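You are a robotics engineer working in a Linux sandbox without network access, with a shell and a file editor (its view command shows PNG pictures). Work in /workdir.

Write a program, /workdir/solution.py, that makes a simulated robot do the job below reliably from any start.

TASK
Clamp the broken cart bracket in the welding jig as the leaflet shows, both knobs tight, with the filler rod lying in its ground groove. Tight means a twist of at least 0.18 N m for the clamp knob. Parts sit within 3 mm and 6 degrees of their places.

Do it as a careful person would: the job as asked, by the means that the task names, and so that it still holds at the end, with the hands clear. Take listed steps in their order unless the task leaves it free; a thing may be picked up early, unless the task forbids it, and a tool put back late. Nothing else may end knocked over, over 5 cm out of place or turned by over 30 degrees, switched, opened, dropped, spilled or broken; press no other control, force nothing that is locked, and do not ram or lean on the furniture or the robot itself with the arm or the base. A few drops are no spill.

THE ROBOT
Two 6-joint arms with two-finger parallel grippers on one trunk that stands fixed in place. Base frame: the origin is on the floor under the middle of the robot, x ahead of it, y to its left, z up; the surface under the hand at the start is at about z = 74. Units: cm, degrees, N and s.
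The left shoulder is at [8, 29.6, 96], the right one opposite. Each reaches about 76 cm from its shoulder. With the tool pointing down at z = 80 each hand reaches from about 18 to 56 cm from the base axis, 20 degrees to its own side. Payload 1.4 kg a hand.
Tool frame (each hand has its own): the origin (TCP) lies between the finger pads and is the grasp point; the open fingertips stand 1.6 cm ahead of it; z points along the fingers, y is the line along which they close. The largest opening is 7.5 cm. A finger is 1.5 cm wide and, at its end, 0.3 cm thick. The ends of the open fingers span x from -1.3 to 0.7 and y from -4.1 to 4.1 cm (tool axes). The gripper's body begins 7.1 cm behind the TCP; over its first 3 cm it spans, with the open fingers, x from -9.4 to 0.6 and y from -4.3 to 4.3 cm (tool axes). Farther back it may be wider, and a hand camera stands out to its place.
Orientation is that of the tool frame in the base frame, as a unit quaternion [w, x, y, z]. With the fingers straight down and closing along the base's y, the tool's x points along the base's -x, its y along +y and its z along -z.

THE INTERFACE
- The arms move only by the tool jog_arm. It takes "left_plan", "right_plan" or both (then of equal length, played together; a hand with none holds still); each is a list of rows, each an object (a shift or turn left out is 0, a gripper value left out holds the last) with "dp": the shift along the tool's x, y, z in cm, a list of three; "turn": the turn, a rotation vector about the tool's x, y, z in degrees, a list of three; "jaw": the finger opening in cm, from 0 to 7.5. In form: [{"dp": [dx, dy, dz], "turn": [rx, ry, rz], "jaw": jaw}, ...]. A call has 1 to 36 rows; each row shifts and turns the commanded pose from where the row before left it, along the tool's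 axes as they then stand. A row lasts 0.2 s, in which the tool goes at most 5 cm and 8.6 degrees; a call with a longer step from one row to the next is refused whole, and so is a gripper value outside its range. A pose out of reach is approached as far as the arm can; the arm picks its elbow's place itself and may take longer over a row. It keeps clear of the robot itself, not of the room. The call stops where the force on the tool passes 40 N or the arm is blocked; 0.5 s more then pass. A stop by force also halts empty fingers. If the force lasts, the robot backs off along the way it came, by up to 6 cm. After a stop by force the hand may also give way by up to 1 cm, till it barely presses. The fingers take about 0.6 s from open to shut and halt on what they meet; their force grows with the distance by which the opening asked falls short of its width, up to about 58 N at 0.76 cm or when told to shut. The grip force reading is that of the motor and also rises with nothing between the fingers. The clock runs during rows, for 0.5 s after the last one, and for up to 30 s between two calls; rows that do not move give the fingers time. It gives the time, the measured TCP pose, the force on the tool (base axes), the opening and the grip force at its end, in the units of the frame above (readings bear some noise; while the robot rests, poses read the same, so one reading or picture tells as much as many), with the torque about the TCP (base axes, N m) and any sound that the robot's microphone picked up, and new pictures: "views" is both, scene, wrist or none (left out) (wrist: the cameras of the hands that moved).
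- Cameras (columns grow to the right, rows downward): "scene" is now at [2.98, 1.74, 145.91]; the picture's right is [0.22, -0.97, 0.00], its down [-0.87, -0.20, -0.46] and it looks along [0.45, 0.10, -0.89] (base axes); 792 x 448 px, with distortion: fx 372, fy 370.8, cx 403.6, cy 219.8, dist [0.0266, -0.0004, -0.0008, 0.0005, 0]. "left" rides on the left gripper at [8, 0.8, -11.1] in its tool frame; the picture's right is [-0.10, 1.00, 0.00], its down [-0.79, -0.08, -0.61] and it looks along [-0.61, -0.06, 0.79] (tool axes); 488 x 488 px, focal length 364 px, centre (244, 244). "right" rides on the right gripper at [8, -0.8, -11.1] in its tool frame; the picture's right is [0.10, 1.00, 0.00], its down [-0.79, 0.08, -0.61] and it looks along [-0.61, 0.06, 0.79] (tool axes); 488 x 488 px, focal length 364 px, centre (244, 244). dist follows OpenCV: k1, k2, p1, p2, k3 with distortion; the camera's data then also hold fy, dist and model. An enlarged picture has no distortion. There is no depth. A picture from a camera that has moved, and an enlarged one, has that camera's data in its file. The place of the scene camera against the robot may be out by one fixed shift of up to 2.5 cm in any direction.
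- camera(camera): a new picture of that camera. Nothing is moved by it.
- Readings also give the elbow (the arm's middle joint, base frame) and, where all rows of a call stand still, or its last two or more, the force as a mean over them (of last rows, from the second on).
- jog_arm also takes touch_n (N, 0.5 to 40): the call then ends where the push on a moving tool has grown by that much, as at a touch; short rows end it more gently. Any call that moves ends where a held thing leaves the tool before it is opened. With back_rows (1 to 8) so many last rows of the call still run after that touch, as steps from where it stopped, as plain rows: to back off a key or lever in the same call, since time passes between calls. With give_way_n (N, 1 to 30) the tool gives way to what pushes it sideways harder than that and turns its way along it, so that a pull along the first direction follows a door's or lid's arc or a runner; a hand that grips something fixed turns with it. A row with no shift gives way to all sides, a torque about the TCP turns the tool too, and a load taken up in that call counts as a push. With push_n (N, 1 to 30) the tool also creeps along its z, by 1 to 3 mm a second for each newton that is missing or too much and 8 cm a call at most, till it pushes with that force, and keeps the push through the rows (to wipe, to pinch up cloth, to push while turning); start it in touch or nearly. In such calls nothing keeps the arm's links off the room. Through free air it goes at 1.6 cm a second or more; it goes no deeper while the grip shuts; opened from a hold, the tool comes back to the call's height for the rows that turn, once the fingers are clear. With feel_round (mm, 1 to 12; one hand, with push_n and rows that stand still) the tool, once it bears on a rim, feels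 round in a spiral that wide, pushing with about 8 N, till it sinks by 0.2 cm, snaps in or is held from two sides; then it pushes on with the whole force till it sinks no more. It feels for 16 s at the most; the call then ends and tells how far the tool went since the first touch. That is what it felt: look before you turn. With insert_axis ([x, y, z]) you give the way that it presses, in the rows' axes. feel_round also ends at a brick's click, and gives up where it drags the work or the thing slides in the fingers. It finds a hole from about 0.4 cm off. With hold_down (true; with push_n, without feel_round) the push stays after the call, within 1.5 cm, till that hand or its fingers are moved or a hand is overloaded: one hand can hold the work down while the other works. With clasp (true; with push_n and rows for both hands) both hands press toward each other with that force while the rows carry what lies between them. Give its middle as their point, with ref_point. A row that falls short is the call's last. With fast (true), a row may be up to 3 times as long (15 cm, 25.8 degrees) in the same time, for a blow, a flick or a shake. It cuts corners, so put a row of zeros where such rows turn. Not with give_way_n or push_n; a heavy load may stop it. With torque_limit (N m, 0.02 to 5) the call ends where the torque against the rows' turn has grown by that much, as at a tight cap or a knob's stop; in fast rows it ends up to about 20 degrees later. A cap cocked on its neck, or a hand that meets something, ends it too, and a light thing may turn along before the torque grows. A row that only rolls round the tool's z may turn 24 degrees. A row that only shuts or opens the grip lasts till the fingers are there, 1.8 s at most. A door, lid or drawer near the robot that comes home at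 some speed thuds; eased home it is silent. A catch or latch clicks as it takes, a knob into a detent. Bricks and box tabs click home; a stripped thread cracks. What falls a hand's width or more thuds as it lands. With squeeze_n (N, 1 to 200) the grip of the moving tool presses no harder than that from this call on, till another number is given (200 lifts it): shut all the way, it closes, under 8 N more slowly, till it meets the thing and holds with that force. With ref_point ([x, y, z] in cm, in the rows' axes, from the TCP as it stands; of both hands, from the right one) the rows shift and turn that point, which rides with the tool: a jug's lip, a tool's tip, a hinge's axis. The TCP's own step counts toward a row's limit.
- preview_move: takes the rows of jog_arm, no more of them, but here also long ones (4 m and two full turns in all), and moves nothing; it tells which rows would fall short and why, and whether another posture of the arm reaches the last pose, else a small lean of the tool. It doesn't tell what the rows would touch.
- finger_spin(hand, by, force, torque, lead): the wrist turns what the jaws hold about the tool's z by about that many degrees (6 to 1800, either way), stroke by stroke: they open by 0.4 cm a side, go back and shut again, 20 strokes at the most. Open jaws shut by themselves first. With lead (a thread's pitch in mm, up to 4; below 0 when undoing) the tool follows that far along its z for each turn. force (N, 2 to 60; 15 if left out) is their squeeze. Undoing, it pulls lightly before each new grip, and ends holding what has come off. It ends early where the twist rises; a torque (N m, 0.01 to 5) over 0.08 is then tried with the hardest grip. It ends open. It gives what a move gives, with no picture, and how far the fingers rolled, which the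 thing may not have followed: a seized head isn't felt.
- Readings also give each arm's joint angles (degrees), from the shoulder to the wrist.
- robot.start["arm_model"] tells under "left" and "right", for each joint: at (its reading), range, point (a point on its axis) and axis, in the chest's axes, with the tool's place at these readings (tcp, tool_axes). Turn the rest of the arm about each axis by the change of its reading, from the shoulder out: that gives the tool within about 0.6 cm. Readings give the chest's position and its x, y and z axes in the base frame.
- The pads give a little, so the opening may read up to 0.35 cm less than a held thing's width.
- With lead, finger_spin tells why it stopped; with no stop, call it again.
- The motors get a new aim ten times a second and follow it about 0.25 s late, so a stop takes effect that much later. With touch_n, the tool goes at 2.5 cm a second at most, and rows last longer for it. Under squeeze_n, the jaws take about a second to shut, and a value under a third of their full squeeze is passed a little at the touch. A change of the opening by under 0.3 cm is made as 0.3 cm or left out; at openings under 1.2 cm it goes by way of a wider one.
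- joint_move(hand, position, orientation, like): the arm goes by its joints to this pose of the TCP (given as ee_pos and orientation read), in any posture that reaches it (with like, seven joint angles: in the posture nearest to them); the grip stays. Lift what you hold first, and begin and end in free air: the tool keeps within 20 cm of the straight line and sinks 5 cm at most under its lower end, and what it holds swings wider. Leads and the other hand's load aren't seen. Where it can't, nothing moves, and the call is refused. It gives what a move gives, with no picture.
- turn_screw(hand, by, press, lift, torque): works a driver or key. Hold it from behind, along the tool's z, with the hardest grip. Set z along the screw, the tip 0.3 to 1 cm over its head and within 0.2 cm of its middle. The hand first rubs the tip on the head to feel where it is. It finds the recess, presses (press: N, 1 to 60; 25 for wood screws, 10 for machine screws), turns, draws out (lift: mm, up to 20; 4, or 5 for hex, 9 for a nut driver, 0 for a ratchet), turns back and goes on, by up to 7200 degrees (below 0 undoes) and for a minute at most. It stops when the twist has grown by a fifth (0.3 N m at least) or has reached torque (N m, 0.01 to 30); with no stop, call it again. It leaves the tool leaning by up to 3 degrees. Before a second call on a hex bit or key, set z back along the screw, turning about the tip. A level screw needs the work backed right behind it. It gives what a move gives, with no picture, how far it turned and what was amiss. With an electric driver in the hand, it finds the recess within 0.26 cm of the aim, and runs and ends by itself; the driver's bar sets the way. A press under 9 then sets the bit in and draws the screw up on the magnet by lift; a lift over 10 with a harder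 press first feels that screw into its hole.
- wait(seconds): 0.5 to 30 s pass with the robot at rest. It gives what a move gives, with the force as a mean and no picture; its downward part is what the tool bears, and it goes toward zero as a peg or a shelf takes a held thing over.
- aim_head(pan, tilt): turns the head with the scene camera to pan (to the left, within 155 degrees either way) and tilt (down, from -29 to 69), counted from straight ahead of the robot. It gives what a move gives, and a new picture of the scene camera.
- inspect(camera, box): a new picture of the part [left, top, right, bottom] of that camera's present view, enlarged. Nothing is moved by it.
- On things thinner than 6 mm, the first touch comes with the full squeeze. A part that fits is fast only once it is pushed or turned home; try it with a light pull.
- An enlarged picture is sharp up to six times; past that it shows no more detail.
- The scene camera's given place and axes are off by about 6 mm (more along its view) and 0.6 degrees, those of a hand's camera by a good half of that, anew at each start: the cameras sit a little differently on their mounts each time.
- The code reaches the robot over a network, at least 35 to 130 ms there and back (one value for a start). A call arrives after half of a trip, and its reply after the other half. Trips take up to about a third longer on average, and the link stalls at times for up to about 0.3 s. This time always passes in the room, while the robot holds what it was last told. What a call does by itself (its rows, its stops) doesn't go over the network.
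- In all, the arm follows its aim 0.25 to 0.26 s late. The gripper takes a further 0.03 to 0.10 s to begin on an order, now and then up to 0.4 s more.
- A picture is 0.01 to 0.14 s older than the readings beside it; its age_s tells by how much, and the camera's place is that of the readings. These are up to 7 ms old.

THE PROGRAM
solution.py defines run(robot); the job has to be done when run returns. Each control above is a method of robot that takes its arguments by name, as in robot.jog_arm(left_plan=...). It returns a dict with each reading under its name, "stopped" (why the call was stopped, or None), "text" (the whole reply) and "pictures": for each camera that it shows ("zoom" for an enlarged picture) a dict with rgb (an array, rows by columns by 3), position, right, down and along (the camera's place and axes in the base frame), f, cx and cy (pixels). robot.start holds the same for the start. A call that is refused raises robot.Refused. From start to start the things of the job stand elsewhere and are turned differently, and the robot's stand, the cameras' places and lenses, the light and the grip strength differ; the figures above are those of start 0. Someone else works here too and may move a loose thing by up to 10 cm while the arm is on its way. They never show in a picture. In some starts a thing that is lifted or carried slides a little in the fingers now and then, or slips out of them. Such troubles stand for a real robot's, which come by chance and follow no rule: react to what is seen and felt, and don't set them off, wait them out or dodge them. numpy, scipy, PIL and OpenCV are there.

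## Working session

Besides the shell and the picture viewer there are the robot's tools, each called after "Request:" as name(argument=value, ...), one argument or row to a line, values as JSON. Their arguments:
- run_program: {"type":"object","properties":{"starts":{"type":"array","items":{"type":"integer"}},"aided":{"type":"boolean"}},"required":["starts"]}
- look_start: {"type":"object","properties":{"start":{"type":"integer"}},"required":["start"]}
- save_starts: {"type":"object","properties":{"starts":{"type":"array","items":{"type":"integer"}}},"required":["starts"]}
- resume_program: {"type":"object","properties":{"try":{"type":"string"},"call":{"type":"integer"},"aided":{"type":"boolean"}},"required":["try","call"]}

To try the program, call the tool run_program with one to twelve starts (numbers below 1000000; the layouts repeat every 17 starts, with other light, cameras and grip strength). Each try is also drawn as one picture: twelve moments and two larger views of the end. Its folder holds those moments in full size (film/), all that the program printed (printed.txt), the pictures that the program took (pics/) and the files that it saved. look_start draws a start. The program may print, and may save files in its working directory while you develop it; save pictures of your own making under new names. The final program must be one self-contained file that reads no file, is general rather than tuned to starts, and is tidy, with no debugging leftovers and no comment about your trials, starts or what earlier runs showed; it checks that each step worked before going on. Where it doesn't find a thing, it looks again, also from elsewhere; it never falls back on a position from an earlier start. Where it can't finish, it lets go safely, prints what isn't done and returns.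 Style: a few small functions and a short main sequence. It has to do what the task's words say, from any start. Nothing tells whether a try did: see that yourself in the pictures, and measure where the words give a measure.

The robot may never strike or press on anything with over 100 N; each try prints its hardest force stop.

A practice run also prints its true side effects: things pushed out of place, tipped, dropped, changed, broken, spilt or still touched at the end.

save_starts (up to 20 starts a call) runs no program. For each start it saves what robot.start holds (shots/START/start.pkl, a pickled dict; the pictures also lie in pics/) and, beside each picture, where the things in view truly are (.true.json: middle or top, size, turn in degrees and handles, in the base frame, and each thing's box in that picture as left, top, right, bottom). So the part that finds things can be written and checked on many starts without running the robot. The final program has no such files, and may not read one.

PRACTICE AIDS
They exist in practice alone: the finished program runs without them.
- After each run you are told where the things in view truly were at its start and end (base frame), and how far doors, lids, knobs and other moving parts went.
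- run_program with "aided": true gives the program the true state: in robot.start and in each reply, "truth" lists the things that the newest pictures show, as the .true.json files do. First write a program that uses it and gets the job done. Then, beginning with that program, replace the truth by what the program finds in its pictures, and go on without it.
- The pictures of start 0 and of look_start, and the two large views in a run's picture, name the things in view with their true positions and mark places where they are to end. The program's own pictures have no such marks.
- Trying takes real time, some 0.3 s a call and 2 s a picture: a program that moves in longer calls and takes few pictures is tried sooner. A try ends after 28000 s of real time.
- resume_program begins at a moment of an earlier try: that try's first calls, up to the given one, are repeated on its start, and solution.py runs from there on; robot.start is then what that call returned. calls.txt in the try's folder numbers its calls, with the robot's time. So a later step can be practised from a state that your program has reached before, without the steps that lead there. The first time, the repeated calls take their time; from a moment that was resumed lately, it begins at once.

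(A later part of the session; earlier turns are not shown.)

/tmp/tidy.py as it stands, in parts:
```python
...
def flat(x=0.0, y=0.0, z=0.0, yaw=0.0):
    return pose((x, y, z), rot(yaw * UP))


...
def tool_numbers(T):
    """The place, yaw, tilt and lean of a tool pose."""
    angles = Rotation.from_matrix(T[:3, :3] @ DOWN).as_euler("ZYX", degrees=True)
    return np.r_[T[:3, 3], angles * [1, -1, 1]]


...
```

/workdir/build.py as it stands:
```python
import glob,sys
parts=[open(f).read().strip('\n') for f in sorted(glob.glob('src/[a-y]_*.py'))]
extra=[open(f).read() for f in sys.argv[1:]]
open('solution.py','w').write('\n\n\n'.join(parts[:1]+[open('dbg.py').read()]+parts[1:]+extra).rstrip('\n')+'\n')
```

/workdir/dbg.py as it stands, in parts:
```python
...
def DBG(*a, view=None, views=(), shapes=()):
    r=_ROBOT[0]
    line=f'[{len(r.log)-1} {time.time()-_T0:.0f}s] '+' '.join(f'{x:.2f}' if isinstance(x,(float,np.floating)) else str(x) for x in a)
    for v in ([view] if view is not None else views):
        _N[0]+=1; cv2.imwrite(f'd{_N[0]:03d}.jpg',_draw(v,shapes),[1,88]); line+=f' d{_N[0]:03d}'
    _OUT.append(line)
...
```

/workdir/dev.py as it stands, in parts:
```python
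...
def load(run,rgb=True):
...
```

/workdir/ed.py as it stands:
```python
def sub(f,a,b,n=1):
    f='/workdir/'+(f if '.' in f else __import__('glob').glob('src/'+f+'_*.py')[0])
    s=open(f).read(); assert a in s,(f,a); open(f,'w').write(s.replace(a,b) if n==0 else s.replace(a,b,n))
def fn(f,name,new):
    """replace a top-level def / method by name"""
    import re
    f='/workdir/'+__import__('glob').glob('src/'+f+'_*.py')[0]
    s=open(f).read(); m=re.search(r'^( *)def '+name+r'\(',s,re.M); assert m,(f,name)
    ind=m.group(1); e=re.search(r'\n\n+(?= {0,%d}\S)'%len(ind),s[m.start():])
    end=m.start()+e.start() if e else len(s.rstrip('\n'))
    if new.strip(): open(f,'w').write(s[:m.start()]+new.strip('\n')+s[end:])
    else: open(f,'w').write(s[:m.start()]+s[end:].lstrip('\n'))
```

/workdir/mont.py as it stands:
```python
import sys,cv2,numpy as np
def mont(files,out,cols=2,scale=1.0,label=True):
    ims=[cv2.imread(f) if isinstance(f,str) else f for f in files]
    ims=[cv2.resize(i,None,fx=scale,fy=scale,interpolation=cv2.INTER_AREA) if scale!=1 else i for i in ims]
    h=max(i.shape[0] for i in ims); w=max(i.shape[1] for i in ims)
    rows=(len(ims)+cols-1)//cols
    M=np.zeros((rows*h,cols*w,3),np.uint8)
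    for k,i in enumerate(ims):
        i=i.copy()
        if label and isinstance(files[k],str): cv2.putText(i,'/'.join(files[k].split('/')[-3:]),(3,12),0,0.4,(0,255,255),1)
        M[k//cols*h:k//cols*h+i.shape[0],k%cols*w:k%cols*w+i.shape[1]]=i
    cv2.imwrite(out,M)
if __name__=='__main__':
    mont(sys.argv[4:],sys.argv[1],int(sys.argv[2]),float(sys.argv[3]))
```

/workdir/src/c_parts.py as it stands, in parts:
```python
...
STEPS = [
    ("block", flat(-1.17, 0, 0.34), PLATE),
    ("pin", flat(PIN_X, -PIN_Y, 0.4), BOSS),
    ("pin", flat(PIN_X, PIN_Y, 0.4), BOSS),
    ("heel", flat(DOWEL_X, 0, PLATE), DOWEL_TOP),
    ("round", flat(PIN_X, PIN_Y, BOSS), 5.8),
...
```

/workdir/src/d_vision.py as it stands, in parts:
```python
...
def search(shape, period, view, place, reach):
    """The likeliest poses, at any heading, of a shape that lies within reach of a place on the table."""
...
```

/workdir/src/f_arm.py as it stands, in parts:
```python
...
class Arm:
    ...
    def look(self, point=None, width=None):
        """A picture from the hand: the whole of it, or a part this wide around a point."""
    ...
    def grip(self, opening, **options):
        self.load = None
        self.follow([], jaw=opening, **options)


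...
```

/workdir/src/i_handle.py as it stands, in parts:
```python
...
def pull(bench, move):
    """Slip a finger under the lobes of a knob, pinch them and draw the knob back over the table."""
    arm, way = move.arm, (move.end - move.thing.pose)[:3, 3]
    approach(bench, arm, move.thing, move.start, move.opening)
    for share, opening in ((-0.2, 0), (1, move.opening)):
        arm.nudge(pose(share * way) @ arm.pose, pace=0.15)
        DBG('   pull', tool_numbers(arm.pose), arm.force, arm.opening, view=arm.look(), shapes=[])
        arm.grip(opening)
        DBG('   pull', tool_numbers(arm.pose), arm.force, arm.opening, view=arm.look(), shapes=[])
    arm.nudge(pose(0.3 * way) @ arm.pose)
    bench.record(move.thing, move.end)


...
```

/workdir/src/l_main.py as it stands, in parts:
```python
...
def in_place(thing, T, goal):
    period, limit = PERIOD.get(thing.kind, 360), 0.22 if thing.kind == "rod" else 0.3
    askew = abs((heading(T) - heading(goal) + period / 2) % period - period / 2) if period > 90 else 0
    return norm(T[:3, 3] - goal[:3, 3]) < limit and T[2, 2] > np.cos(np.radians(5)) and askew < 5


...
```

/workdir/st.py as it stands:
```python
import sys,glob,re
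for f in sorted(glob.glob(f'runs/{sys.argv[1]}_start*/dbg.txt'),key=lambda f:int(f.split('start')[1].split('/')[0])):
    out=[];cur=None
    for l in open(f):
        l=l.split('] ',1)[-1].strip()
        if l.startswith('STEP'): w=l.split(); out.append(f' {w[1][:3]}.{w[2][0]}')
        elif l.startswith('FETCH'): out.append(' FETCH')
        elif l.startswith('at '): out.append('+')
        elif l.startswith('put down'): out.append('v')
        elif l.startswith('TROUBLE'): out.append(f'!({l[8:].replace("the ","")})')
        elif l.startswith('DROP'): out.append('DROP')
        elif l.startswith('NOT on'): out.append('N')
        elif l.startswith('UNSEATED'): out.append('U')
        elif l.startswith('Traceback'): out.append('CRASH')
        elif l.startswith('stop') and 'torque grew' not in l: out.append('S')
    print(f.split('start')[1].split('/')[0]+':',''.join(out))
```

```bash
cd /workdir && for s in 200 217 234 251; do echo == $s; sed -n '/STEP push/,$p' runs/040_start$s/dbg.txt | grep -v -e travel -e miss -e swing -e sink | cut -c1-200 | head -40; done
```

```text
== 200
[131 308s] STEP push right 4.26 [ 74.06 -22.67  76.5  -83.85  -0.    68.  ] [-7.95 -0.86  0.  ]
[134 318s]    locate knob 0.65 [ 0.12  0.69 -1.06 -0.55 -0.09  0.06] d027
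[136 320s]    locate knob 0.65 [-0.13 -0.05  0.29  0.1  -0.17 -0.05] d028
[139 324s]    pull [ 75.3  -22.67  76.61 -84.91  -0.06  67.56] [-3.2  0.2  1.5] 3.03 d029
[141 327s]    pull [ 75.46 -22.61  76.94 -84.84  -0.1   68.44] [ 0.2 -0.6 -0.4] 1.17 d030
[143 335s]    pull [ 67.58 -23.58  76.95 -85.16  -0.3   68.73] [ 1.7 -0.7 -0.8] 1.17 d031
[145 336s]    pull [ 67.41 -23.65  76.64 -84.89   0.09  67.9 ] [ 0.   0.3 -0.9] 2.96 d032
[154 350s]    found knob 0.62 (array([ 69.95, -23.06]), 49)
[156 356s] STEP knob right 4.12 [ 69.   -23.1   76.48  -5.33  50.    -0.  ] [ 48.73 -16.29  76.48 -24.    50.    -0.  ] twist 0.00 [-0.65  0.69  2.48] 5.21
[159 364s]    locate knob 0.46 [-0.18  0.61  2.05 -0.33 -0.15  0.03] d033
[161 366s]    locate knob 0.50 [-0.07  0.12  0.27  0.05 -0.24  0.06] d034
[163 369s]    gripped 3.24 3.41 3.41 [ 0.06  0.07 -0.35  0.07  0.1   0.03] [ 0.3 -0.2  1.7]
[167 378s]    put down 0.52 [-0.03  3.65  0.03 -0.01  0.07 -0.04] d035
[182 396s] STEP knob right 0.80 [ 49.66 -17.37  76.62  85.22  40.    -0.  ] [56.47 -3.48 82.72 66.59 40.    0.  ] twist 0.00 [-0.58 -0.59  2.62] 5.21
[185 402s]    locate knob 0.50 [-0.05 -0.17 -1.6  -0.25  0.35  0.29] d036
[187 404s]    locate knob 0.36 [ 0.03  0.11  0.13 -0.02  0.05 -0.03] d037
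[189 407s]    gripped 3.22 3.41 3.41 [-0.1   0.04  0.16  0.08 -0.01 -0.  ] [ 1.2 -0.5  1.9]
[194 418s]    measure 0.53 slid [-0.19  0.26 -0.06  0.03  0.02 -0.1 ] hand [-0.27  0.02  0.02  0.03  0.1  -0.03] d038 d039
[198 425s]       at [-0.08 -0.19  0.   -0.01 -0.02 -0.06]
[203 441s] spent {'camera': (46, 40), 'jog_arm': (99, 257), 'aim_head': (1, 3), 'inspect': (32, 31), 'preview_move': (25, 33)}
== 217
[224 563s] STEP push right 6.41 [ 73.39 -20.89  76.5   97.7    0.   -68.  ] [-7.93 -1.07  0.  ]
[227 571s]    locate knob 0.67 [-0.6   0.45 -1.25 -0.36 -0.18 -0.63] d036
[229 574s]    locate knob 0.69 [-0.57  0.27 -0.5  -0.16  0.18  0.01] d037
[232 577s]    pull [ 74.38 -20.43  76.16  95.82  -1.01 -67.21] [-2.4 -0.4  1. ] 3.02 d038
[234 579s]    pull [ 74.51 -20.45  76.3   95.83  -1.02 -67.65] [-0.4  0.1 -0.7] 1.19 d039
[236 587s]    pull [ 66.6  -21.72  76.32  96.08  -1.08 -68.26] [ 1.8 -0.5 -0.6] 1.19 d040
[238 589s]    pull [ 66.46 -21.68  76.08  95.86  -1.2  -67.57] [-0.1 -0.1 -0.1] 2.99 d041
[247 604s]    found knob 0.63 (array([ 69.55, -21.6 ]), 39)
[250 609s] STEP knob right 4.17 [ 68.63 -21.83  76.48  21.25  50.     0.  ] [ 48.77 -14.09  76.48 -18.    50.    -0.  ] twist 0.00 [-0.85  0.41  2.48] 5.21
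[253 616s]    locate knob 0.50 [-0.58  0.73 -2.02 -0.36  0.01 -0.49] d042
[255 618s]    locate knob 0.47 [ 0.13  0.02 -0.23  0.04  0.02  0.01] d043
[258 622s]    gripped 3.24 3.41 3.41 [ 0.02  0.03 -0.16 -0.03 -0.03 -0.04] [1.  0.  0.6]
[262 630s]    put down 0.49 [ 0.4   3.41 -0.47  0.09 -0.06  0.05] d044
[276 647s] STEP knob right 0.80 [ 49.2  -15.17  76.62  54.93  40.    -0.  ] [55.85 -1.5  82.72 66.39 40.    0.  ] twist 0.00 [-0.58 -0.59  2.62] 5.21
[279 652s]    locate knob 0.41 [-0.26  0.1  -0.73  0.09  0.11 -0.16] d045
[281 654s]    locate knob 0.39 [-0.2   0.2   0.08 -0.    0.08  0.02] d046
[284 656s]    gripped 3.24 3.41 3.41 [-0.08 -0.19  0.02 -0.14 -0.07 -0.08] [ 0.4 -0.7 -0.3]
[289 664s]    measure 0.55 slid [-0.48  0.07 -0.64  0.02 -0.02 -0.05] hand [-0.26  0.    0.1   0.13  0.06  0.15] d047 d048
[297 673s]       at [-0.08 -0.19  0.49  0.04 -0.03 -0.07]
[302 682s] spent {'camera': (77, 63), 'jog_arm': (148, 453), 'aim_head': (1, 2), 'inspect': (39, 34), 'preview_move': (37, 41)}
== 234
[135 289s] STEP push right 6.39 [ 74.27 -21.6   76.5   97.01  -0.   -68.  ] [-7.94 -0.98  0.  ]
[138 298s]    locate knob 0.66 [-0.63  0.21 -0.35 -0.34 -0.26 -0.09] d029
[140 301s]    locate knob 0.69 [-0.57  0.12 -0.92 -0.1  -0.04  0.05] d030
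[143 305s]    pull [ 75.44 -21.58  76.71  95.8   -1.15 -67.82] [-1.7 -1.1  1.1] 3.03 d031
[145 307s]    pull [ 75.55 -21.67  76.82  95.72  -1.01 -68.25] [-1.6 -0.1  0.8] 1.22 d032
[147 316s]    pull [ 67.68 -22.68  76.85  96.    -1.58 -68.63] [1.  0.4 0. ] 1.22 d033
[149 318s]    pull [ 67.62 -22.77  76.67  96.06  -1.61 -68.22] [ 0.4 -0.1  0. ] 3.00 d034
[158 334s]    found knob 0.62 (array([ 70.14, -22.43]), 55)
[161 340s] STEP knob right 4.02 [ 69.26 -22.56  76.55   0.68  45.     0.  ] [ 39.03  -4.32  76.55 -24.    45.     0.  ] twist 0.00 [-0.62  0.64  2.55] 5.21
[164 346s]    locate knob 0.45 [-0.29  0.43 -0.41 -0.27 -0.02 -0.05] d035
[166 348s]    locate knob 0.48 [-0.02 -0.01 -0.26  0.03 -0.13  0.07] d036
[169 351s]    gripped 3.26 3.41 3.41 [-0.23  0.04 -0.19 -0.13  0.04 -0.17] [ 0.4  0.1 -0.8]
[173 362s]    put down 0.55 [-0.16  0.36  0.08  0.07  0.03 -0.18] d037
[188 381s] STEP knob right 0.78 [39.87 -5.34 76.62 84.13 40.   -0.  ] [56.96 -1.99 82.72 65.66 40.    0.  ] twist 0.00 [-0.58 -0.59  2.62] 5.21
[191 387s]    locate knob 0.57 [-0.11 -0.04 -0.53 -0.02  0.38  0.2 ] d038
[193 389s]    locate knob 0.44 [ 0.03 -0.24 -0.44 -0.06  0.06  0.06] d039
[195 392s]    gripped 3.22 3.41 3.41 [ 0.15  0.17  0.14  0.08  0.03 -0.  ] [-1.  -0.4 -0.4]
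[200 403s]    measure 0.56 slid [-0.34  0.27 -0.05  0.05  0.01 -0.12] hand [-0.13  0.15  0.01  0.02  0.15  0.03] d040 d041
[212 420s]       at [-0.07  0.19  0.27 -0.01 -0.04 -0.06]
[217 434s] spent {'camera': (51, 41), 'jog_arm': (105, 244), 'aim_head': (1, 2), 'inspect': (33, 32), 'preview_move': (27, 33)}
== 251
[145 354s] STEP push right 6.50 [ 72.11 -22.53  76.5  -83.55  -0.    68.  ] [-7.95 -0.9   0.  ]
[148 361s]    locate knob 0.63 [ 0.13  0.5  -0.98 -0.68 -0.26 -0.39] d029
[150 364s]    locate knob 0.69 [ 0.08  0.18  0.73 -0.04 -0.21  0.06] d030
[153 367s]    pull [ 72.99 -22.68  76.26 -84.09  -0.37  67.57] [-1.1  0.  -0.1] 3.04 d031
[155 368s]    pull [ 73.1  -22.75  76.52 -84.29  -0.6   68.23] [-4.2  0.   1.6] 1.17 d032
[157 374s]    pull [ 65.33 -23.77  76.75 -84.46  -0.67  69.21] [2.  0.1 0.1] 1.17 d033
[159 375s]    pull [ 65.14 -23.8   76.25 -84.36  -0.5   67.56] [ 1.   0.4 -0.1] 2.97 d034
[170 392s] STEP knob right 4.08 [ 66.99 -23.18  76.56  -0.82  45.     0.  ] [ 39.03  -5.07  76.55 -24.    45.     0.  ] twist 0.00 [-0.62  0.64  2.55] 5.21
[173 400s]    locate knob 0.48 [-0.4   0.35 -1.35 -0.41 -0.1  -0.29] d035
[175 401s]    locate knob 0.49 [0.1  0.21 0.03 0.   0.07 0.03] d036
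[177 404s]    gripped 3.24 3.41 3.41 [ 0.07  0.15  0.07 -0.1   0.05  0.06] [-0.8 -0.3  0.4]
[181 414s]    put down 0.56 [ 0.09 -0.03 -0.2   0.11  0.04 -0.21] d037
[194 434s]    found knob 0.70 (array([40.16, -5.29]), 30)
[196 436s] STEP knob right 0.80 [39.96 -6.09 76.62 84.12 40.   -0.  ] [54.59 -3.19 82.72 66.3  40.    0.  ] twist 0.00 [-0.58 -0.59  2.62] 5.21
[199 442s]    locate knob 0.55 [-0.26 -0.18 -0.66 -0.17  0.32  0.25] d038
[201 445s]    locate knob 0.39 [-0.09  0.08 -0.09 -0.06  0.02  0.04] d039
[204 447s]    gripped 3.22 3.41 3.41 [-0.12 -0.18  0.09  0.07  0.06  0.03] [-1.   0.5  1.6]
[209 458s]    measure 0.56 slid [-0.17 -0.1  -0.1  -0.03  0.01 -0.08] hand [-0.12 -0.08  0.07  0.07  0.13  0.18] d040 d041
[217 472s]       at [ 0.04 -0.08  0.52  0.   -0.02 -0.05]
[222 489s] spent {'camera': (54, 47), 'jog_arm': (108, 296), 'aim_head': (1, 2), 'inspect': (33, 29), 'preview_move': (26, 33)}
```

```bash
cd /workdir && python3 mont.py v/a.jpg 4 0.5 runs/040_start200/d02[7-9].jpg runs/040_start200/d03[0-2].jpg runs/040_start234/d03[1-2].jpg runs/040_start217/d03[8-9].jpg runs/040_start251/d03[1-2].jpg; python3 st.py 040
```

```text
200:  hee.rv hee.l+ pus.r kno.rv kno.r+
217:  hee.rv hee.l+++!(heel does not go in)v hee.l+ pus.r kno.rv kno.r+
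234:  hee.rv hee.l++ pus.r kno.rv kno.r+
251:  hee.rv hee.l++ pus.r kno.rv kno.r+
```

View /workdir/v/a.jpg

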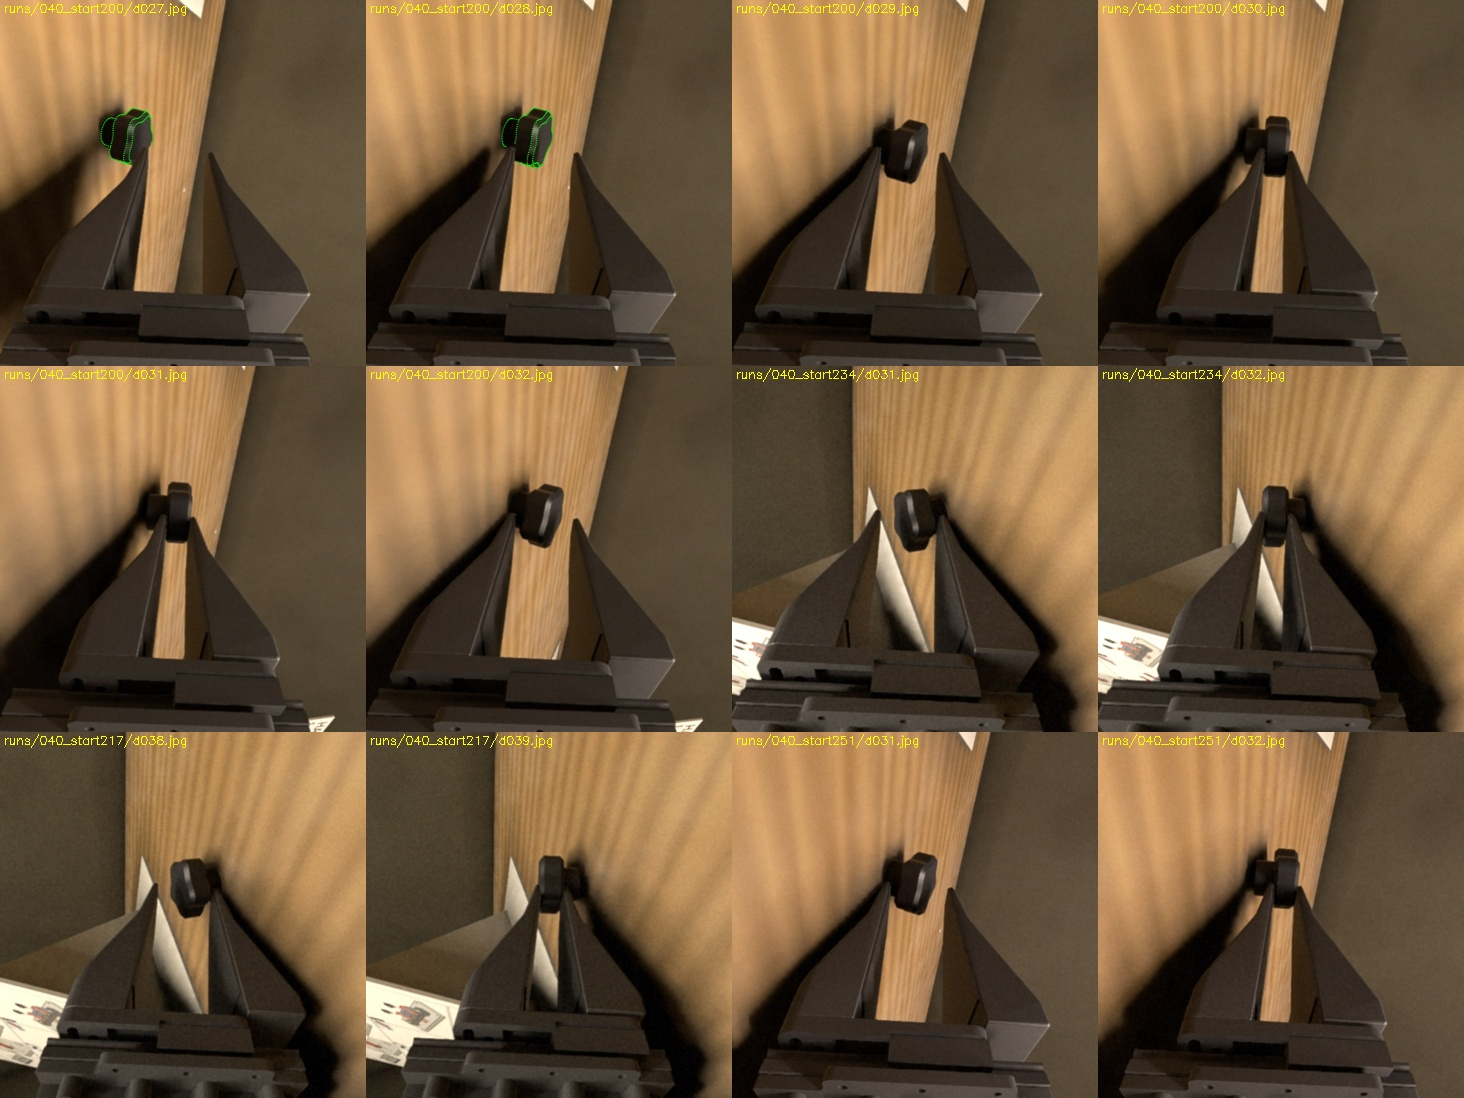

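```bash
cd /workdir && cp -r src old/src_run040 && for s in 217 234 251; do echo == $s; sed -n '/STEP heel left/,/STEP push/p' runs/040_start$s/dbg.txt | grep -v -e travel | cut -c1-170 | head -75; done
```

```text
== 217
[77 181s] STEP heel left 7.36 [ 52.43 -15.83  76.68 -30.22  50.    -0.  ] [ 58.85   8.9   78.33 -89.61  50.    -0.  ] twist 0.00 [-0.    5.44  2.68] 3.38
[80 188s]    locate heel 0.82 [ 0.22  0.39  0.03 -0.35  0.46 -0.03] d020
[82 190s]    locate heel 0.82 [ 0.36 -0.32  0.62  0.24  0.3   0.03] d021
[85 192s]    gripped 1.55 1.58 1.58 [-0.05  0.35  0.13  0.11  0.11 -0.01] [-0.3 -0.7  1. ]
[90 207s]    measure 0.84 slid [-0.9  -0.07  0.76 -0.17 -0.    0.01] hand [ 0.44 -0.04 -0.06  0.23 -0.08 -0.05] d022 d023
[90 207s]       miss [-0.81  1.8  -0.79 -0.4   0.05 -2.16] 0.45
[92 211s]       miss [ 0.38  0.25  0.49  0.    0.19 -0.03] 0.22
[94 216s]       miss [ 0.13  0.25  0.33 -0.11  0.07 -0.2 ] 0.15
[96 221s]       miss [ 0.67  0.46  0.31 -0.01  0.15 -0.  ] 0.17
[98 226s]       miss [ 0.08 -0.1   0.15  0.12 -0.03 -0.22] 0.13
[100 231s]       miss [ 0.09 -0.1   0.08  0.02 -0.02 -0.28] 0.03
[102 237s]       miss [ 0.21 -0.3  -0.34 -0.02  0.04 -0.16] 0.06
[103 243s]       sink 1.26 [-0.14 -0.07 -0.14  0.01 -0.13 -1.3 ] [-0.1 -0.6 -1.1] [0.05 0.02 0.02]
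[104 244s]       at [-0.27  0.27  0.27  0.04 -0.17 -0.75]
[105 249s]       sink 0.52 [-0.29 -0.07  0.04  0.01  0.02 -0.35] [ 2.2  0.2 -0.4] [-0.01  0.02  0.02]
[106 254s]       sink 0.52 [-0.36  0.5  -0.06 -0.06 -0.11 -0.29] [-2.7  0.9  0.9] [-0.14  0.   -0.09]
[107 260s]       sink 0.52 [-0.55  0.33 -0.06 -0.01 -0.02 -0.34] [-2.9  1.7  2.4] [-0.22  0.04 -0.03]
[108 265s]       sink -0.38 [ 0.11 -0.11 -0.04  0.02 -0.04  0.06] [1.7 1.5 1.1] [-0.22 -0.03 -0.07]
[109 266s]       down [-1.43  0.95  0.29  0.02 -0.12  2.75]
[113 278s]    measure 0.82 slid [-0.66  1.82  0.03  0.17  0.05  0.1 ] hand [ 0.57  0.15 -0.4   0.04 -0.43 -0.65] d024 d025
[113 278s]       miss [-6.46  1.34 -0.02 -0.04 -0.05  2.02] 0.06
[115 286s]       miss [-1.11 -0.65  0.28 -0.    0.14  0.83] 0.15
[117 294s]       miss [ 3.06  1.05 -0.89 -0.35 -0.57 -3.81] 0.71
[119 302s]       miss [ 0.66 -0.26 -0.34  0.04 -0.18 -0.38] 0.20
[121 308s]       miss [ 0.63 -0.3  -0.13 -0.1   0.01 -0.35] 0.11
[123 313s]       miss [ 0.7   0.15  0.01  0.01  0.2  -0.2 ] 0.20
[125 319s]       miss [ 0.07  0.45  0.41 -0.02  0.24 -0.06] 0.26
[127 326s]       miss [ 0.13  0.51  0.31 -0.02  0.24  0.03] 0.26
[130 337s]       sink 1.21 [-0.   -0.14  0.07 -0.02  0.05 -1.06] [ 2.2 -2.3 -1.3] [-0.04 -0.02  0.11]
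[131 338s]       at [-0.11 -0.42 -0.1   0.01 -0.24 -0.49]
[132 342s]       sink 0.56 [-0.47  0.26 -0.03 -0.01 -0.04 -0.26] [-2.2 -0.5  0.4] [-0.09 -0.02  0.12]
[133 347s]       sink 0.56 [-0.55 -0.03 -0.06 -0.08 -0.09 -0.3 ] [ 0.1 -0.9  2. ] [-0.19  0.02  0.09]
[134 351s]       sink -0.35 [ 0.07  0.21 -0.12  0.02 -0.01  0.04] [-2.3 -0.1 -0.3] [-0.21 -0.07  0.13]
[135 352s]       down [-1.03 -0.02 -0.06  0.02 -0.19  3.4 ]
[139 362s]    measure 0.86 slid [-0.46  5.57  0.15  0.52  0.03  0.15] hand [ 0.41 -0.16 -0.47  0.15 -0.49 -0.47] d026 d027
[139 362s]       miss [-8.55  1.43  0.24 -0.04 -0.01  1.34] 0.06
[141 369s]       miss [-1.22  1.58  0.86 -0.08  0.4   0.14] 0.46
[143 375s]       miss [ 0.84 -2.66 -1.55  0.64 -1.36 -1.58] 1.59
[145 381s]       miss [ 0.93 -0.01 -0.07 -0.4  -0.04 -0.8 ] 0.40
[147 383s]       miss [ 1.67  0.96  0.52 -0.2   0.26 -0.64] 0.36
[149 390s]       miss [ 0.05  0.72  0.41 -0.08  0.41  0.15] 0.44
[151 392s]       miss [-0.19  0.73  0.52 -0.09  0.41  0.13] 0.45
[153 395s]       miss [ 0.21  0.65 -0.   -0.06  0.39  0.16] 0.40
[156 402s]       sink 0.98 [-0.99  0.19 -0.    0.02 -0.02 -0.38] [ 2.  -4.  -0.1] [-0.24 -0.06  0.19]
[157 403s]       at [-1.16 -0.73 -0.46  0.09 -0.35  0.1 ]
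[157 403s] TROUBLE the heel does not go in
[161 415s]    put down 0.71 [ 0.73  0.24 -0.15  0.01 -0.05 -0.1 ] d028
[163 419s]       sink 0.55 [-0.48 -0.76  0.26  0.14 -0.23 -0.27] [-0.4  0.8  3.9] [-0.22 -0.34  0.01]
[164 421s]       sink 0.55 [-0.58 -0.69  0.16  0.22 -0.1  -0.35] [ 0.9 -1.2  6.9] [0.17 0.24 0.03]
[165 423s]       sink 0.55 [ 0.12  0.23 -0.1  -0.1  -0.06 -0.2 ] [-2.8  3.6 15.1] [ 0.88  1.37 -0.06]
[166 425s]       sink -0.62 [-0.16 -0.22 -0.05 -0.01  0.    0.21] [ 0.7 -0.5  4.7] [0.1  0.1  0.05]
[176 441s]    found heel 0.87 (array([ 57.64, -19.03]), 60)
[180 445s] STEP heel left 8.79 [ 52.94 -16.29  76.68 -30.22  50.     0.  ] [ 58.85   8.9   78.33 -89.61  50.    -0.  ] twist 0.00 [-0.    5.44  2.68] 3.38
[183 453s]    locate heel 0.83 [ 0.22  0.33  0.23 -0.29  0.55 -0.06] d029
[185 456s]    locate heel 0.79 [-0.21 -0.06  0.16  0.17  0.18  0.01] d030
[188 461s]    gripped 1.55 1.58 1.58 [-0.1  -0.12  0.08  0.13  0.11 -0.08] [ 0.8 -1.7 -0.6]
[193 480s]    measure 0.83 slid [-1.63  0.11  0.8  -0.26  0.05  0.02] hand [ 0.42 -0.16  0.03  0.26  0.04 -0.  ] d031 d032
[193 480s]       miss [-0.69  2.37 -1.11 -0.81 -0.21 -2.1 ] 0.89
[195 487s]       miss [ 0.16  0.11  0.09 -0.03  0.07  0.01] 0.08
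[197 493s]       miss [-0.   -0.49  0.12  0.27  0.    0.45] 0.27
[199 499s]       miss [ 0.28  0.63 -0.11 -0.22  0.13 -0.49] 0.27
[201 504s]       miss [-0.03 -0.05  0.11  0.02  0.04  0.01] 0.05
[202 509s]       sink 1.09 [-0.29 -0.21  0.11 -0.01 -0.07 -1.19] [ 2.7 -0.7 -1.3] [0.01 0.   0.1 ]
[203 510s]       at [-0.09 -0.05  0.    0.03 -0.06 -0.81]
[204 515s]       sink 0.60 [ 0.11  0.25 -0.03 -0.02 -0.03 -0.41] [0.1 1.  0.5] [0.02 0.01 0.11]
[205 519s]       sink 0.60 [ 0.08  0.35  0.19 -0.01  0.   -0.56] [-0.2  1.1  0.3] [0.01 0.   0.12]
[206 524s]       sink 0.60 [ 0.11  0.1   0.04 -0.05 -0.01 -0.51] [-0.4  1.4  0.8] [0.04 0.   0.14]
[207 529s]       sink 0.60 [-0.18  0.1   0.23 -0.01  0.01 -0.62] [-0.6  1.3  1.5] [-0.02  0.01  0.19]
[208 535s]       sink 0.60 [-0.29  0.22 -0.1  -0.03  0.   -0.26] [-5.1  2.9  4.6] [-0.07 -0.34  0.3 ]
[209 540s]       sink -0.43 [-0.07 -0.    0.19  0.03 -0.02  0.09] [-2.8  2.6  1.1] [-0.04 -0.36  0.34]
[210 541s]       down [-0.4   1.03  0.64 -0.01 -0.06  1.3 ]
[218 554s] SEATED heel 0.89 [ 0.04 -1.3  -0.38  0.05  0.01  0.03] d033 d034 d035
[224 563s] STEP push right 6.41 [ 73.39 -20.89  76.5   97.7    0.   -68.  ] [-7.93 -1.07  0.  ]
== 234
[78 181s] STEP heel left 5.69 [37.03 -4.71 76.68  0.28 50.   -0.  ] [ 60.08   5.88  78.33 -90.34  50.     0.  ] twist 0.00 [0.   2.94 2.68] 3.38
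[81 186s]    locate heel 0.85 [ 0.43  0.14  0.45 -0.   -0.03  0.38] d020
[83 188s]    locate heel 0.79 [-0.22 -1.26  0.34  0.18  0.03  0.11] d021
[85 190s]    gripped 1.55 1.58 1.58 [-0.13 -0.42  0.05 -0.02 -0.    0.  ] [0.  0.1 0.5]
[91 203s]    measure 0.88 slid [-0.31  4.63  1.56  0.24 -0.09  0.07] hand [ 0.68  0.31 -0.14  0.15 -0.1  -0.05] d022 d023
[91 203s]       miss [-5.79  1.36  0.31  0.3  -0.5  -2.01] 0.60
[93 208s]       miss [-0.08  0.19  0.54 -0.    0.07  0.01] 0.10
[95 210s]       miss [-0.1  -0.12  0.37  0.1   0.04  0.29] 0.13
[97 212s]       miss [ 0.19  0.13 -0.38 -0.05  0.01 -0.04] 0.07
[98 214s]       sink 1.14 [-1.02 -0.22 -0.23  0.1  -0.31 -0.6 ] [0.  0.8 1.5] [-0.07  0.04  0.  ]
[99 215s]       at [-1.31 -0.51  0.19  0.22 -0.26 -0.03]
[103 223s]    measure 0.83 slid [-1.14  1.94 -1.24  0.3   0.21 -0.05] hand [ 0.69  0.36 -0.09  0.25  0.06 -0.08] d024 d025
[103 223s]       miss [-3.31 -1.32 -1.8  -0.07 -0.65 -1.3 ] 0.75
[105 229s]       miss [-0.53  0.03  0.05  0.06  0.13  0.27] 0.15
[107 234s]       miss [ 0.03  0.32  0.31 -0.03  0.16 -0.05] 0.18
[109 239s]       miss [-0.07 -0.15  0.01  0.07 -0.    0.31] 0.07
[111 245s]       miss [-0.03  0.01 -0.    0.01 -0.    0.12] 0.01
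[112 248s]       sink 0.98 [-0.11 -0.11 -0.03  0.03  0.02 -0.74] [-2.8  0.6  1.1] [ 0.14 -0.04  0.03]
[113 249s]       at [ 0.02 -0.09  0.04  0.1   0.05 -0.37]
[114 251s]       sink 0.58 [-0.91  0.19  0.01 -0.02 -0.11 -0.23] [-1.8  0.7  1.3] [-0.05 -0.03  0.1 ]
[115 253s]       sink 0.58 [ 0.19  0.25  0.14 -0.06 -0.04 -0.64] [-0.6  0.5  0.4] [ 0.01  0.05 -0.01]
[116 255s]       sink 0.58 [ 0.    0.08  0.15  0.03  0.02 -0.56] [-0.6 -0.4 -0.2] [0.01 0.   0.14]
[117 256s]       sink 0.58 [-0.11 -0.25  0.05 -0.01  0.03 -0.65] [ 1.2 -0.4  0.2] [0.   0.03 0.2 ]
[118 258s]       sink 0.58 [-0.07  0.07 -0.04 -0.02 -0.06 -0.43] [-0.3  0.2 -0.6] [0.03 0.02 0.17]
[119 260s]       sink 0.58 [-0.04  0.32 -0.09 -0.01  0.01 -0.58] [ 0.3 -0.1  1.4] [ 0.05 -0.02  0.22]
[120 262s]       sink 0.58 [ 0.04 -0.4  -0.05  0.   -0.01 -0.63] [-2.6  0.3  0.7] [ 0.04 -0.07  0.27]
[121 264s]       down [-1.23  0.15  0.46  0.1   0.08  0.27]
[129 277s] SEATED heel 0.88 [ 0.07 -1.28 -0.12  0.04  0.06  0.04] d026 d027 d028
[135 289s] STEP push right 6.39 [ 74.27 -21.6   76.5   97.01  -0.   -68.  ] [-7.94 -0.98  0.  ]
== 251
[78 180s] STEP heel left 6.56 [ 44.55 -16.65  76.68   0.19  50.     0.  ] [ 57.62   7.21  78.33 -89.7   50.     0.  ] twist 0.00 [-0.    5.44  2.68] 3.38
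[81 187s]    locate heel 0.85 [-0.24  0.03  0.15 -0.35  0.34  0.25] d020
[83 188s]    locate heel 0.75 [-0.6  -0.01 -0.18 -0.11 -0.05  0.05] d021
[85 190s]    gripped 1.54 1.58 1.58 [ 0.22 -0.01  0.12  0.02  0.    0.  ] [-1.3  1.5  0.4]
[91 206s]    measure 0.84 slid [-1.51  0.17  0.84 -0.15  0.04  0.06] hand [ 0.09 -0.16  0.24  0.25  0.02  0.02] d022 d023
[91 206s]       miss [-0.68  2.01 -1.77 -0.31  0.09 -2.2 ] 0.42
[93 211s]       miss [-0.04  0.48  0.64  0.17 -0.02 -0.21] 0.21
[95 216s]       miss [-0.08  0.2   0.3   0.07 -0.05  0.07] 0.10
[97 220s]       miss [-0.08  0.19  0.29  0.07 -0.06  0.07] 0.11
[99 225s]       miss [ 0.35  0.02 -0.3  -0.06  0.07 -0.24] 0.10
[101 230s]       miss [ 0.15 -0.6  -0.36  0.34 -0.05  0.21] 0.36
[103 235s]       miss [-0.02  0.24 -0.14  0.05 -0.11 -0.17] 0.13
[105 240s]       miss [-0.1  -0.33  0.03  0.31 -0.14  0.14] 0.34
[108 251s]       sink 0.97 [-0.19 -0.24 -0.15  0.09 -0.11 -0.57] [ 0.7  0.  -0.9] [0.   0.02 0.01]
[109 252s]       at [-0.14 -0.5  -0.34 -0.1   0.07 -0.22]
[113 264s]    measure 0.82 slid [ 0.07  0.02 -0.01 -0.01 -0.01  0.02] hand [ 0.05 -0.16  0.02  0.23 -0.03  0.05] d024 d025
[113 264s]       miss [-0.14  0.23 -0.18  0.51 -0.31 -2.15] 0.61
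[115 270s]       miss [-0.12  0.07 -0.06 -0.18 -0.15  0.12] 0.24
[117 275s]       miss [-0.19 -0.36 -0.11  0.1  -0.19  0.41] 0.22
[119 281s]       miss [-0.08 -0.05 -0.07 -0.1  -0.01  0.08] 0.10
[121 288s]       miss [-0.08 -0.04 -0.03  0.02 -0.    0.09] 0.02
[122 293s]       sink 1.01 [-0.08 -0.15  0.26  0.   -0.04 -1.  ] [ 2.3 -0.7 -2. ] [0.09 0.02 0.08]
[123 294s]       at [ 0.13 -0.07  0.03  0.   -0.05 -0.74]
[124 299s]       sink 0.52 [-0.08 -0.14 -0.11 -0.02  0.01 -0.59] [ 3.   0.7 -2.2] [0.1  0.04 0.03]
[125 305s]       sink 0.52 [ 0.15  0.07  0.15  0.03  0.05 -0.32] [ 1.1 -0.5 -1.5] [ 0.04 -0.01  0.  ]
[126 310s]       sink 0.52 [ 0.    0.08 -0.22 -0.02 -0.02 -0.49] [ 0.1  0.1 -0.4] [0.07 0.01 0.03]
[127 315s]       sink 0.52 [ 0.01  0.35  0.38 -0.02 -0.04 -0.52] [-0.7  0.9  0.4] [0.05 0.   0.06]
[128 320s]       sink 0.52 [-0.98  0.2  -0.17 -0.03 -0.   -0.37] [0.3 0.7 1.3] [-0.02 -0.04  0.26]
[129 325s]       sink 0.52 [ 0.25 -0.26  0.03 -0.    0.   -0.63] [ 0.   0.3 -1. ] [ 0.02 -0.01  0.09]
[130 330s]       sink 0.52 [ 0.07 -0.07  0.04 -0.    0.01 -0.5 ] [-0.3  0.1 -0.6] [0.03 0.04 0.07]
[131 331s]       down [-0.58  0.19  0.15 -0.02 -0.13  0.24]
[139 345s] SEATED heel 0.88 [ 0.04 -1.22  0.21  0.01  0.04  0.03] d026 d027 d028
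[145 354s] STEP push right 6.50 [ 72.11 -22.53  76.5  -83.55  -0.    68.  ] [-7.95 -0.9   0.  ]
```

```bash
cd /workdir && cat > t48.py <<'EOF'
import glob,re,collections,numpy as np
np.set_printoptions(precision=2,suppress=True,linewidth=170)
rows=collections.defaultdict(list)
for f in sorted(glob.glob('runs/0[234]*/dbg.txt')):
    if int(f[5:8])<23: continue
    kind=None; down=None
    for l in open(f):
        m=re.search(r'STEP (\w+) ',l)
        if m: kind=m.group(1); down=None
        m=re.search(r'  down \[(.*?)\]',l)
        if m:
            if down is not None: rows[kind].append((f[5:-8],down,None,None))
            down=np.array(m.group(1).split(),float)
        if 'TROUBLE' in l and down is not None: rows[kind].append((f[5:-8],down,None,None)); down=None
        m=re.search(r'SEATED (\w+) (\S+) \[(.*?)\]',l)
        if m and down is not None:
            rows[kind].append((f[5:-8],down,float(m.group(2)),np.array(m.group(3).split(),float))); down=None
for k,v in rows.items():
    z=np.array([r[1][5] for r in v]); print(k,len(v),np.percentile(z,[10,50,80,90,95]))
    for r in v:
        if r[1][5]>0.75 or (r[3] is not None and k in('round','square') and abs(r[3][2])>1.5): print('   ',*r)
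EOF
python3 t48.py; grep -n -A28 "STEP square" runs/037_start234/dbg.txt | grep -v travel | cut -c1-150
```

```text
block 99 [0.11 0.24 0.36 0.43 0.51]
pin 189 [0.01 0.06 0.09 0.1  0.12]
heel 110 [-0.06  0.01  0.28  1.43  2.14]
    023_start31 [ 1.09  0.14 -0.23  0.04  0.1   3.84] 0.32 [-0.68  7.57 -0.74 -0.07 -0.03  0.17]
    026_start13 [-1.2   0.11  0.31 -0.05 -0.08  1.36] None None
    026_start13 [-0.19  0.72  0.4  -0.01  0.03  1.76] None None
    026_start13 [-1.65  1.2   0.49  0.    0.01  1.97] None None
    026_start13 [-1.45  1.27  0.4   0.    0.02  2.06] None None
    026_start13 [-2.26  1.2   0.35  0.01  0.01  2.2 ] None None
    026_start13 [-1.62  0.42  0.26 -0.04 -0.01  1.35] None None
    030_start4 [ 1.09  0.21 -0.27  0.05  0.16  3.93] None None
    032_start103 [-1.58  0.97  0.64 -0.   -0.    1.03] 0.9 [ 0.05 -1.6   0.15  0.08  0.05 -0.02]
    032_start115 [-1.44  0.81  0.23 -0.02 -0.03  1.79] 0.91 [ 0.17 -1.67  0.51  0.1  -0.   -0.02]
    033_start120 [-1.33  0.9   0.62  0.01  0.01  1.4 ] 0.86 [ 0.32 -1.07  0.08  0.09  0.06 -0.09]
    033_start149 [-0.62  0.71  0.56 -0.01  0.08  1.27] 0.9 [-0.03 -1.56  0.31  0.08 -0.01 -0.02]
    036_start132 [-1.    0.72  0.56 -0.01 -0.01  1.38] 0.91 [-0.   -1.59 -0.11  0.09 -0.03 -0.  ]
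    037_start187 [ 0.81 -0.42 -0.23  0.14  0.23  3.69] None None
    039_start251 [-0.55  0.01  0.08  0.01  0.02  1.65] 0.88 [ 0.03 -1.24  0.6   0.05 -0.    0.03]
    040_start217 [-1.43  0.95  0.29  0.02 -0.12  2.75] None None
    040_start217 [-1.03 -0.02 -0.06  0.02 -0.19  3.4 ] None None
    040_start217 [-0.4   1.03  0.64 -0.01 -0.06  1.3 ] 0.89 [ 0.04 -1.3  -0.38  0.05  0.01  0.03]
round 89 [0.12 0.17 0.19 0.22 0.25]
    030_start16 [-0.64  0.35 -0.4  -0.12 -0.32  0.67] 0.71 [-0.09  1.71  1.72  0.01  0.1   0.13]
square 89 [0.08 0.12 0.15 0.19 0.29]
    037_start234 [ 1.47 -0.38 -0.61 -0.01  0.24  1.44] 0.51 [ 0.18 -0.9  -4.67 -0.02  0.12  0.11]
strap 173 [-0.01  0.04  0.09  0.11  0.16]
    023_start31 [ 0.05 -4.73  0.92  1.45 -0.55  3.17] 0.11 [ 0.42 -3.97 -1.93 -0.19  0.02  0.13]
rod 77 [-0.18 -0.05  0.03  0.07  0.12]
181:[379 769s] STEP square right 2.58 [ 45.6  -21.45  76.11  14.49 -10.     0.  ] [ 54.17  -4.88  78.48 -90.35 -10.     0.  ] twist 0.00 [ 0.   -0.76 
183-[382 775s]    locate square 0.70 [-0.12 -1.08 -0.31 -0.27  0.21 -0.08] d067
184-[384 777s]    locate square 0.70 [ 0.06 -0.16 -0.11  0.04 -0.16  0.07] d068
185-[386 781s]    gripped 4.77 4.82 4.82 [ 0.09  0.17 -0.22  0.09 -0.02  0.07] [-0.9  1.   2.5]
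187-[391 796s]    measure 0.71 slid [ 0.17  2.28 -1.65  0.08  0.   -0.18] hand [-0.22  0.37 -0.03  0.27 -0.1  -0.05] d069 d070
188-[391 796s]       miss [-1.4  -0.16 -2.41 -0.03  0.17 -2.28] 0.35
189-[393 799s]       miss [-0.01 -0.3   0.    0.03 -0.02 -0.16] 0.03
190-[394 801s]       sink 1.26 [ 0.01  0.01 -0.08  0.06  0.01 -1.32] [-0.2 -0.5 -1.2] [0.   0.   0.04]
191-[395 802s]       at [ 0.28 -0.27 -0.04 -0.05  0.11 -0.75]
192-[396 803s]       sink 0.56 [ 0.42 -0.54 -0.36  0.07  0.13 -0.53] [ 0.9 -0.6  0.3] [ 0.01 -0.02  0.02]
193-[397 805s]       sink 0.56 [ 0.    0.17 -0.15 -0.   -0.09 -0.26] [-0.7 -0.2  2.1] [ 0.02  0.01 -0.02]
194-[398 806s]       sink 0.56 [ 0.48  0.32  0.04 -0.06  0.06 -0.41] [-1.4 -1.8  4.6] [0.13 0.02 0.02]
195-[399 809s]       sink 0.56 [ 0.24  0.08  0.01 -0.05  0.01 -0.22] [-0.9 -3.4  8.4] [0.27 0.04 0.06]
196-[400 811s]       sink -0.62 [-0.08 -0.08 -0.01  0.04  0.01  0.15] [ 1.4 -1.4  2.2] [0.25 0.03 0.05]
197-[401 811s]       down [ 1.47 -0.38 -0.61 -0.01  0.24  1.44]
199-[409 823s] SEATED square 0.51 [ 0.18 -0.9  -4.67 -0.02  0.12  0.11] d071 d072 d073
200-[417 839s] STEP strap left 0.29 [38.66 22.44 75.9  30.63 30.    0.  ] [56.78  7.2  80.32 -0.35 30.    0.  ] twist 0.00 [-0.68  0.    1.9 ] 3.96
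202-[420 844s]    locate strap 0.72 [-0.    0.43  0.46 -0.19 -0.18  0.15] d074
203-[422 846s]    locate strap 0.75 [-0.13  0.11 -0.01  0.01 -0.03 -0.03] d075
204-[424 848s]    gripped 2.07 2.16 2.16 [-0.03  0.05 -0.23  0.06 -0.01 -0.  ] [-1.7  0.7  4.3]
206-[429 858s]    measure 0.73 slid [ 0.58 -0.21 -0.75 -0.01  0.    0.09] hand [-0.06 -0.86  0.72  0.09 -0.17 -0.11] d076 d077
207-[429 858s]       miss [ 1.17  1.4  -1.32 -0.08  0.11 -2.25] 0.18
208-[431 861s]       miss [-0.15 -0.    0.32  0.02 -0.02  0.08] 0.04
209-[432 862s]       sink 1.02 [ 0.01  0.22 -0.    0.07 -0.07 -0.96] [-2.9  2.3 -1.4] [-0.03 -0.04  0.  ]
```

```bash
cd /workdir && cat x9.py; cat > x12.py <<'EOF'
_place = place
_DONE = set()
def place(bench, arm, goal, entry):
    kind = arm.load.kind
    if kind in ("round", "square") and kind not in _DONE:
        _DONE.add(kind)
        sign = 1 if int(bench.jig[0, 3] * 100 + (kind == "round")) % 2 else -1
        DBG('ASKEW', kind, sign)
        goal = goal @ flat(yaw=7 * sign)
    return _place(bench, arm, goal, entry)
del STEPS[6:]
EOF
python3 - <<'EOF'
from ed import *
sub('i','''        DBG('   pull', tool_numbers(arm.pose), arm.force, arm.opening, view=arm.look(), shapes=[])
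        arm.grip(opening)
        DBG('   pull', tool_numbers(arm.pose), arm.force, arm.opening, view=arm.look(), shapes=[])
''','''        arm.grip(opening)
        DBG('   pull', tool_numbers(arm.pose), arm.force, arm.opening)
''')
sub('l','and askew < 5','and askew < 4')
EOF
python3 build.py x12.py
```

```text
_carry_out = carry_out
def carry_out(bench, kind, goal, entry):
    rng = np.random.default_rng(int(abs(bench.jig[:2, 3]).sum() * 1e5))
    RELEASE['rod'] = (rng.choice([-1, 1]) * rng.uniform(0.3, 0.8), 0, 0.42)
    _carry_out(bench, kind, goal, entry)
```

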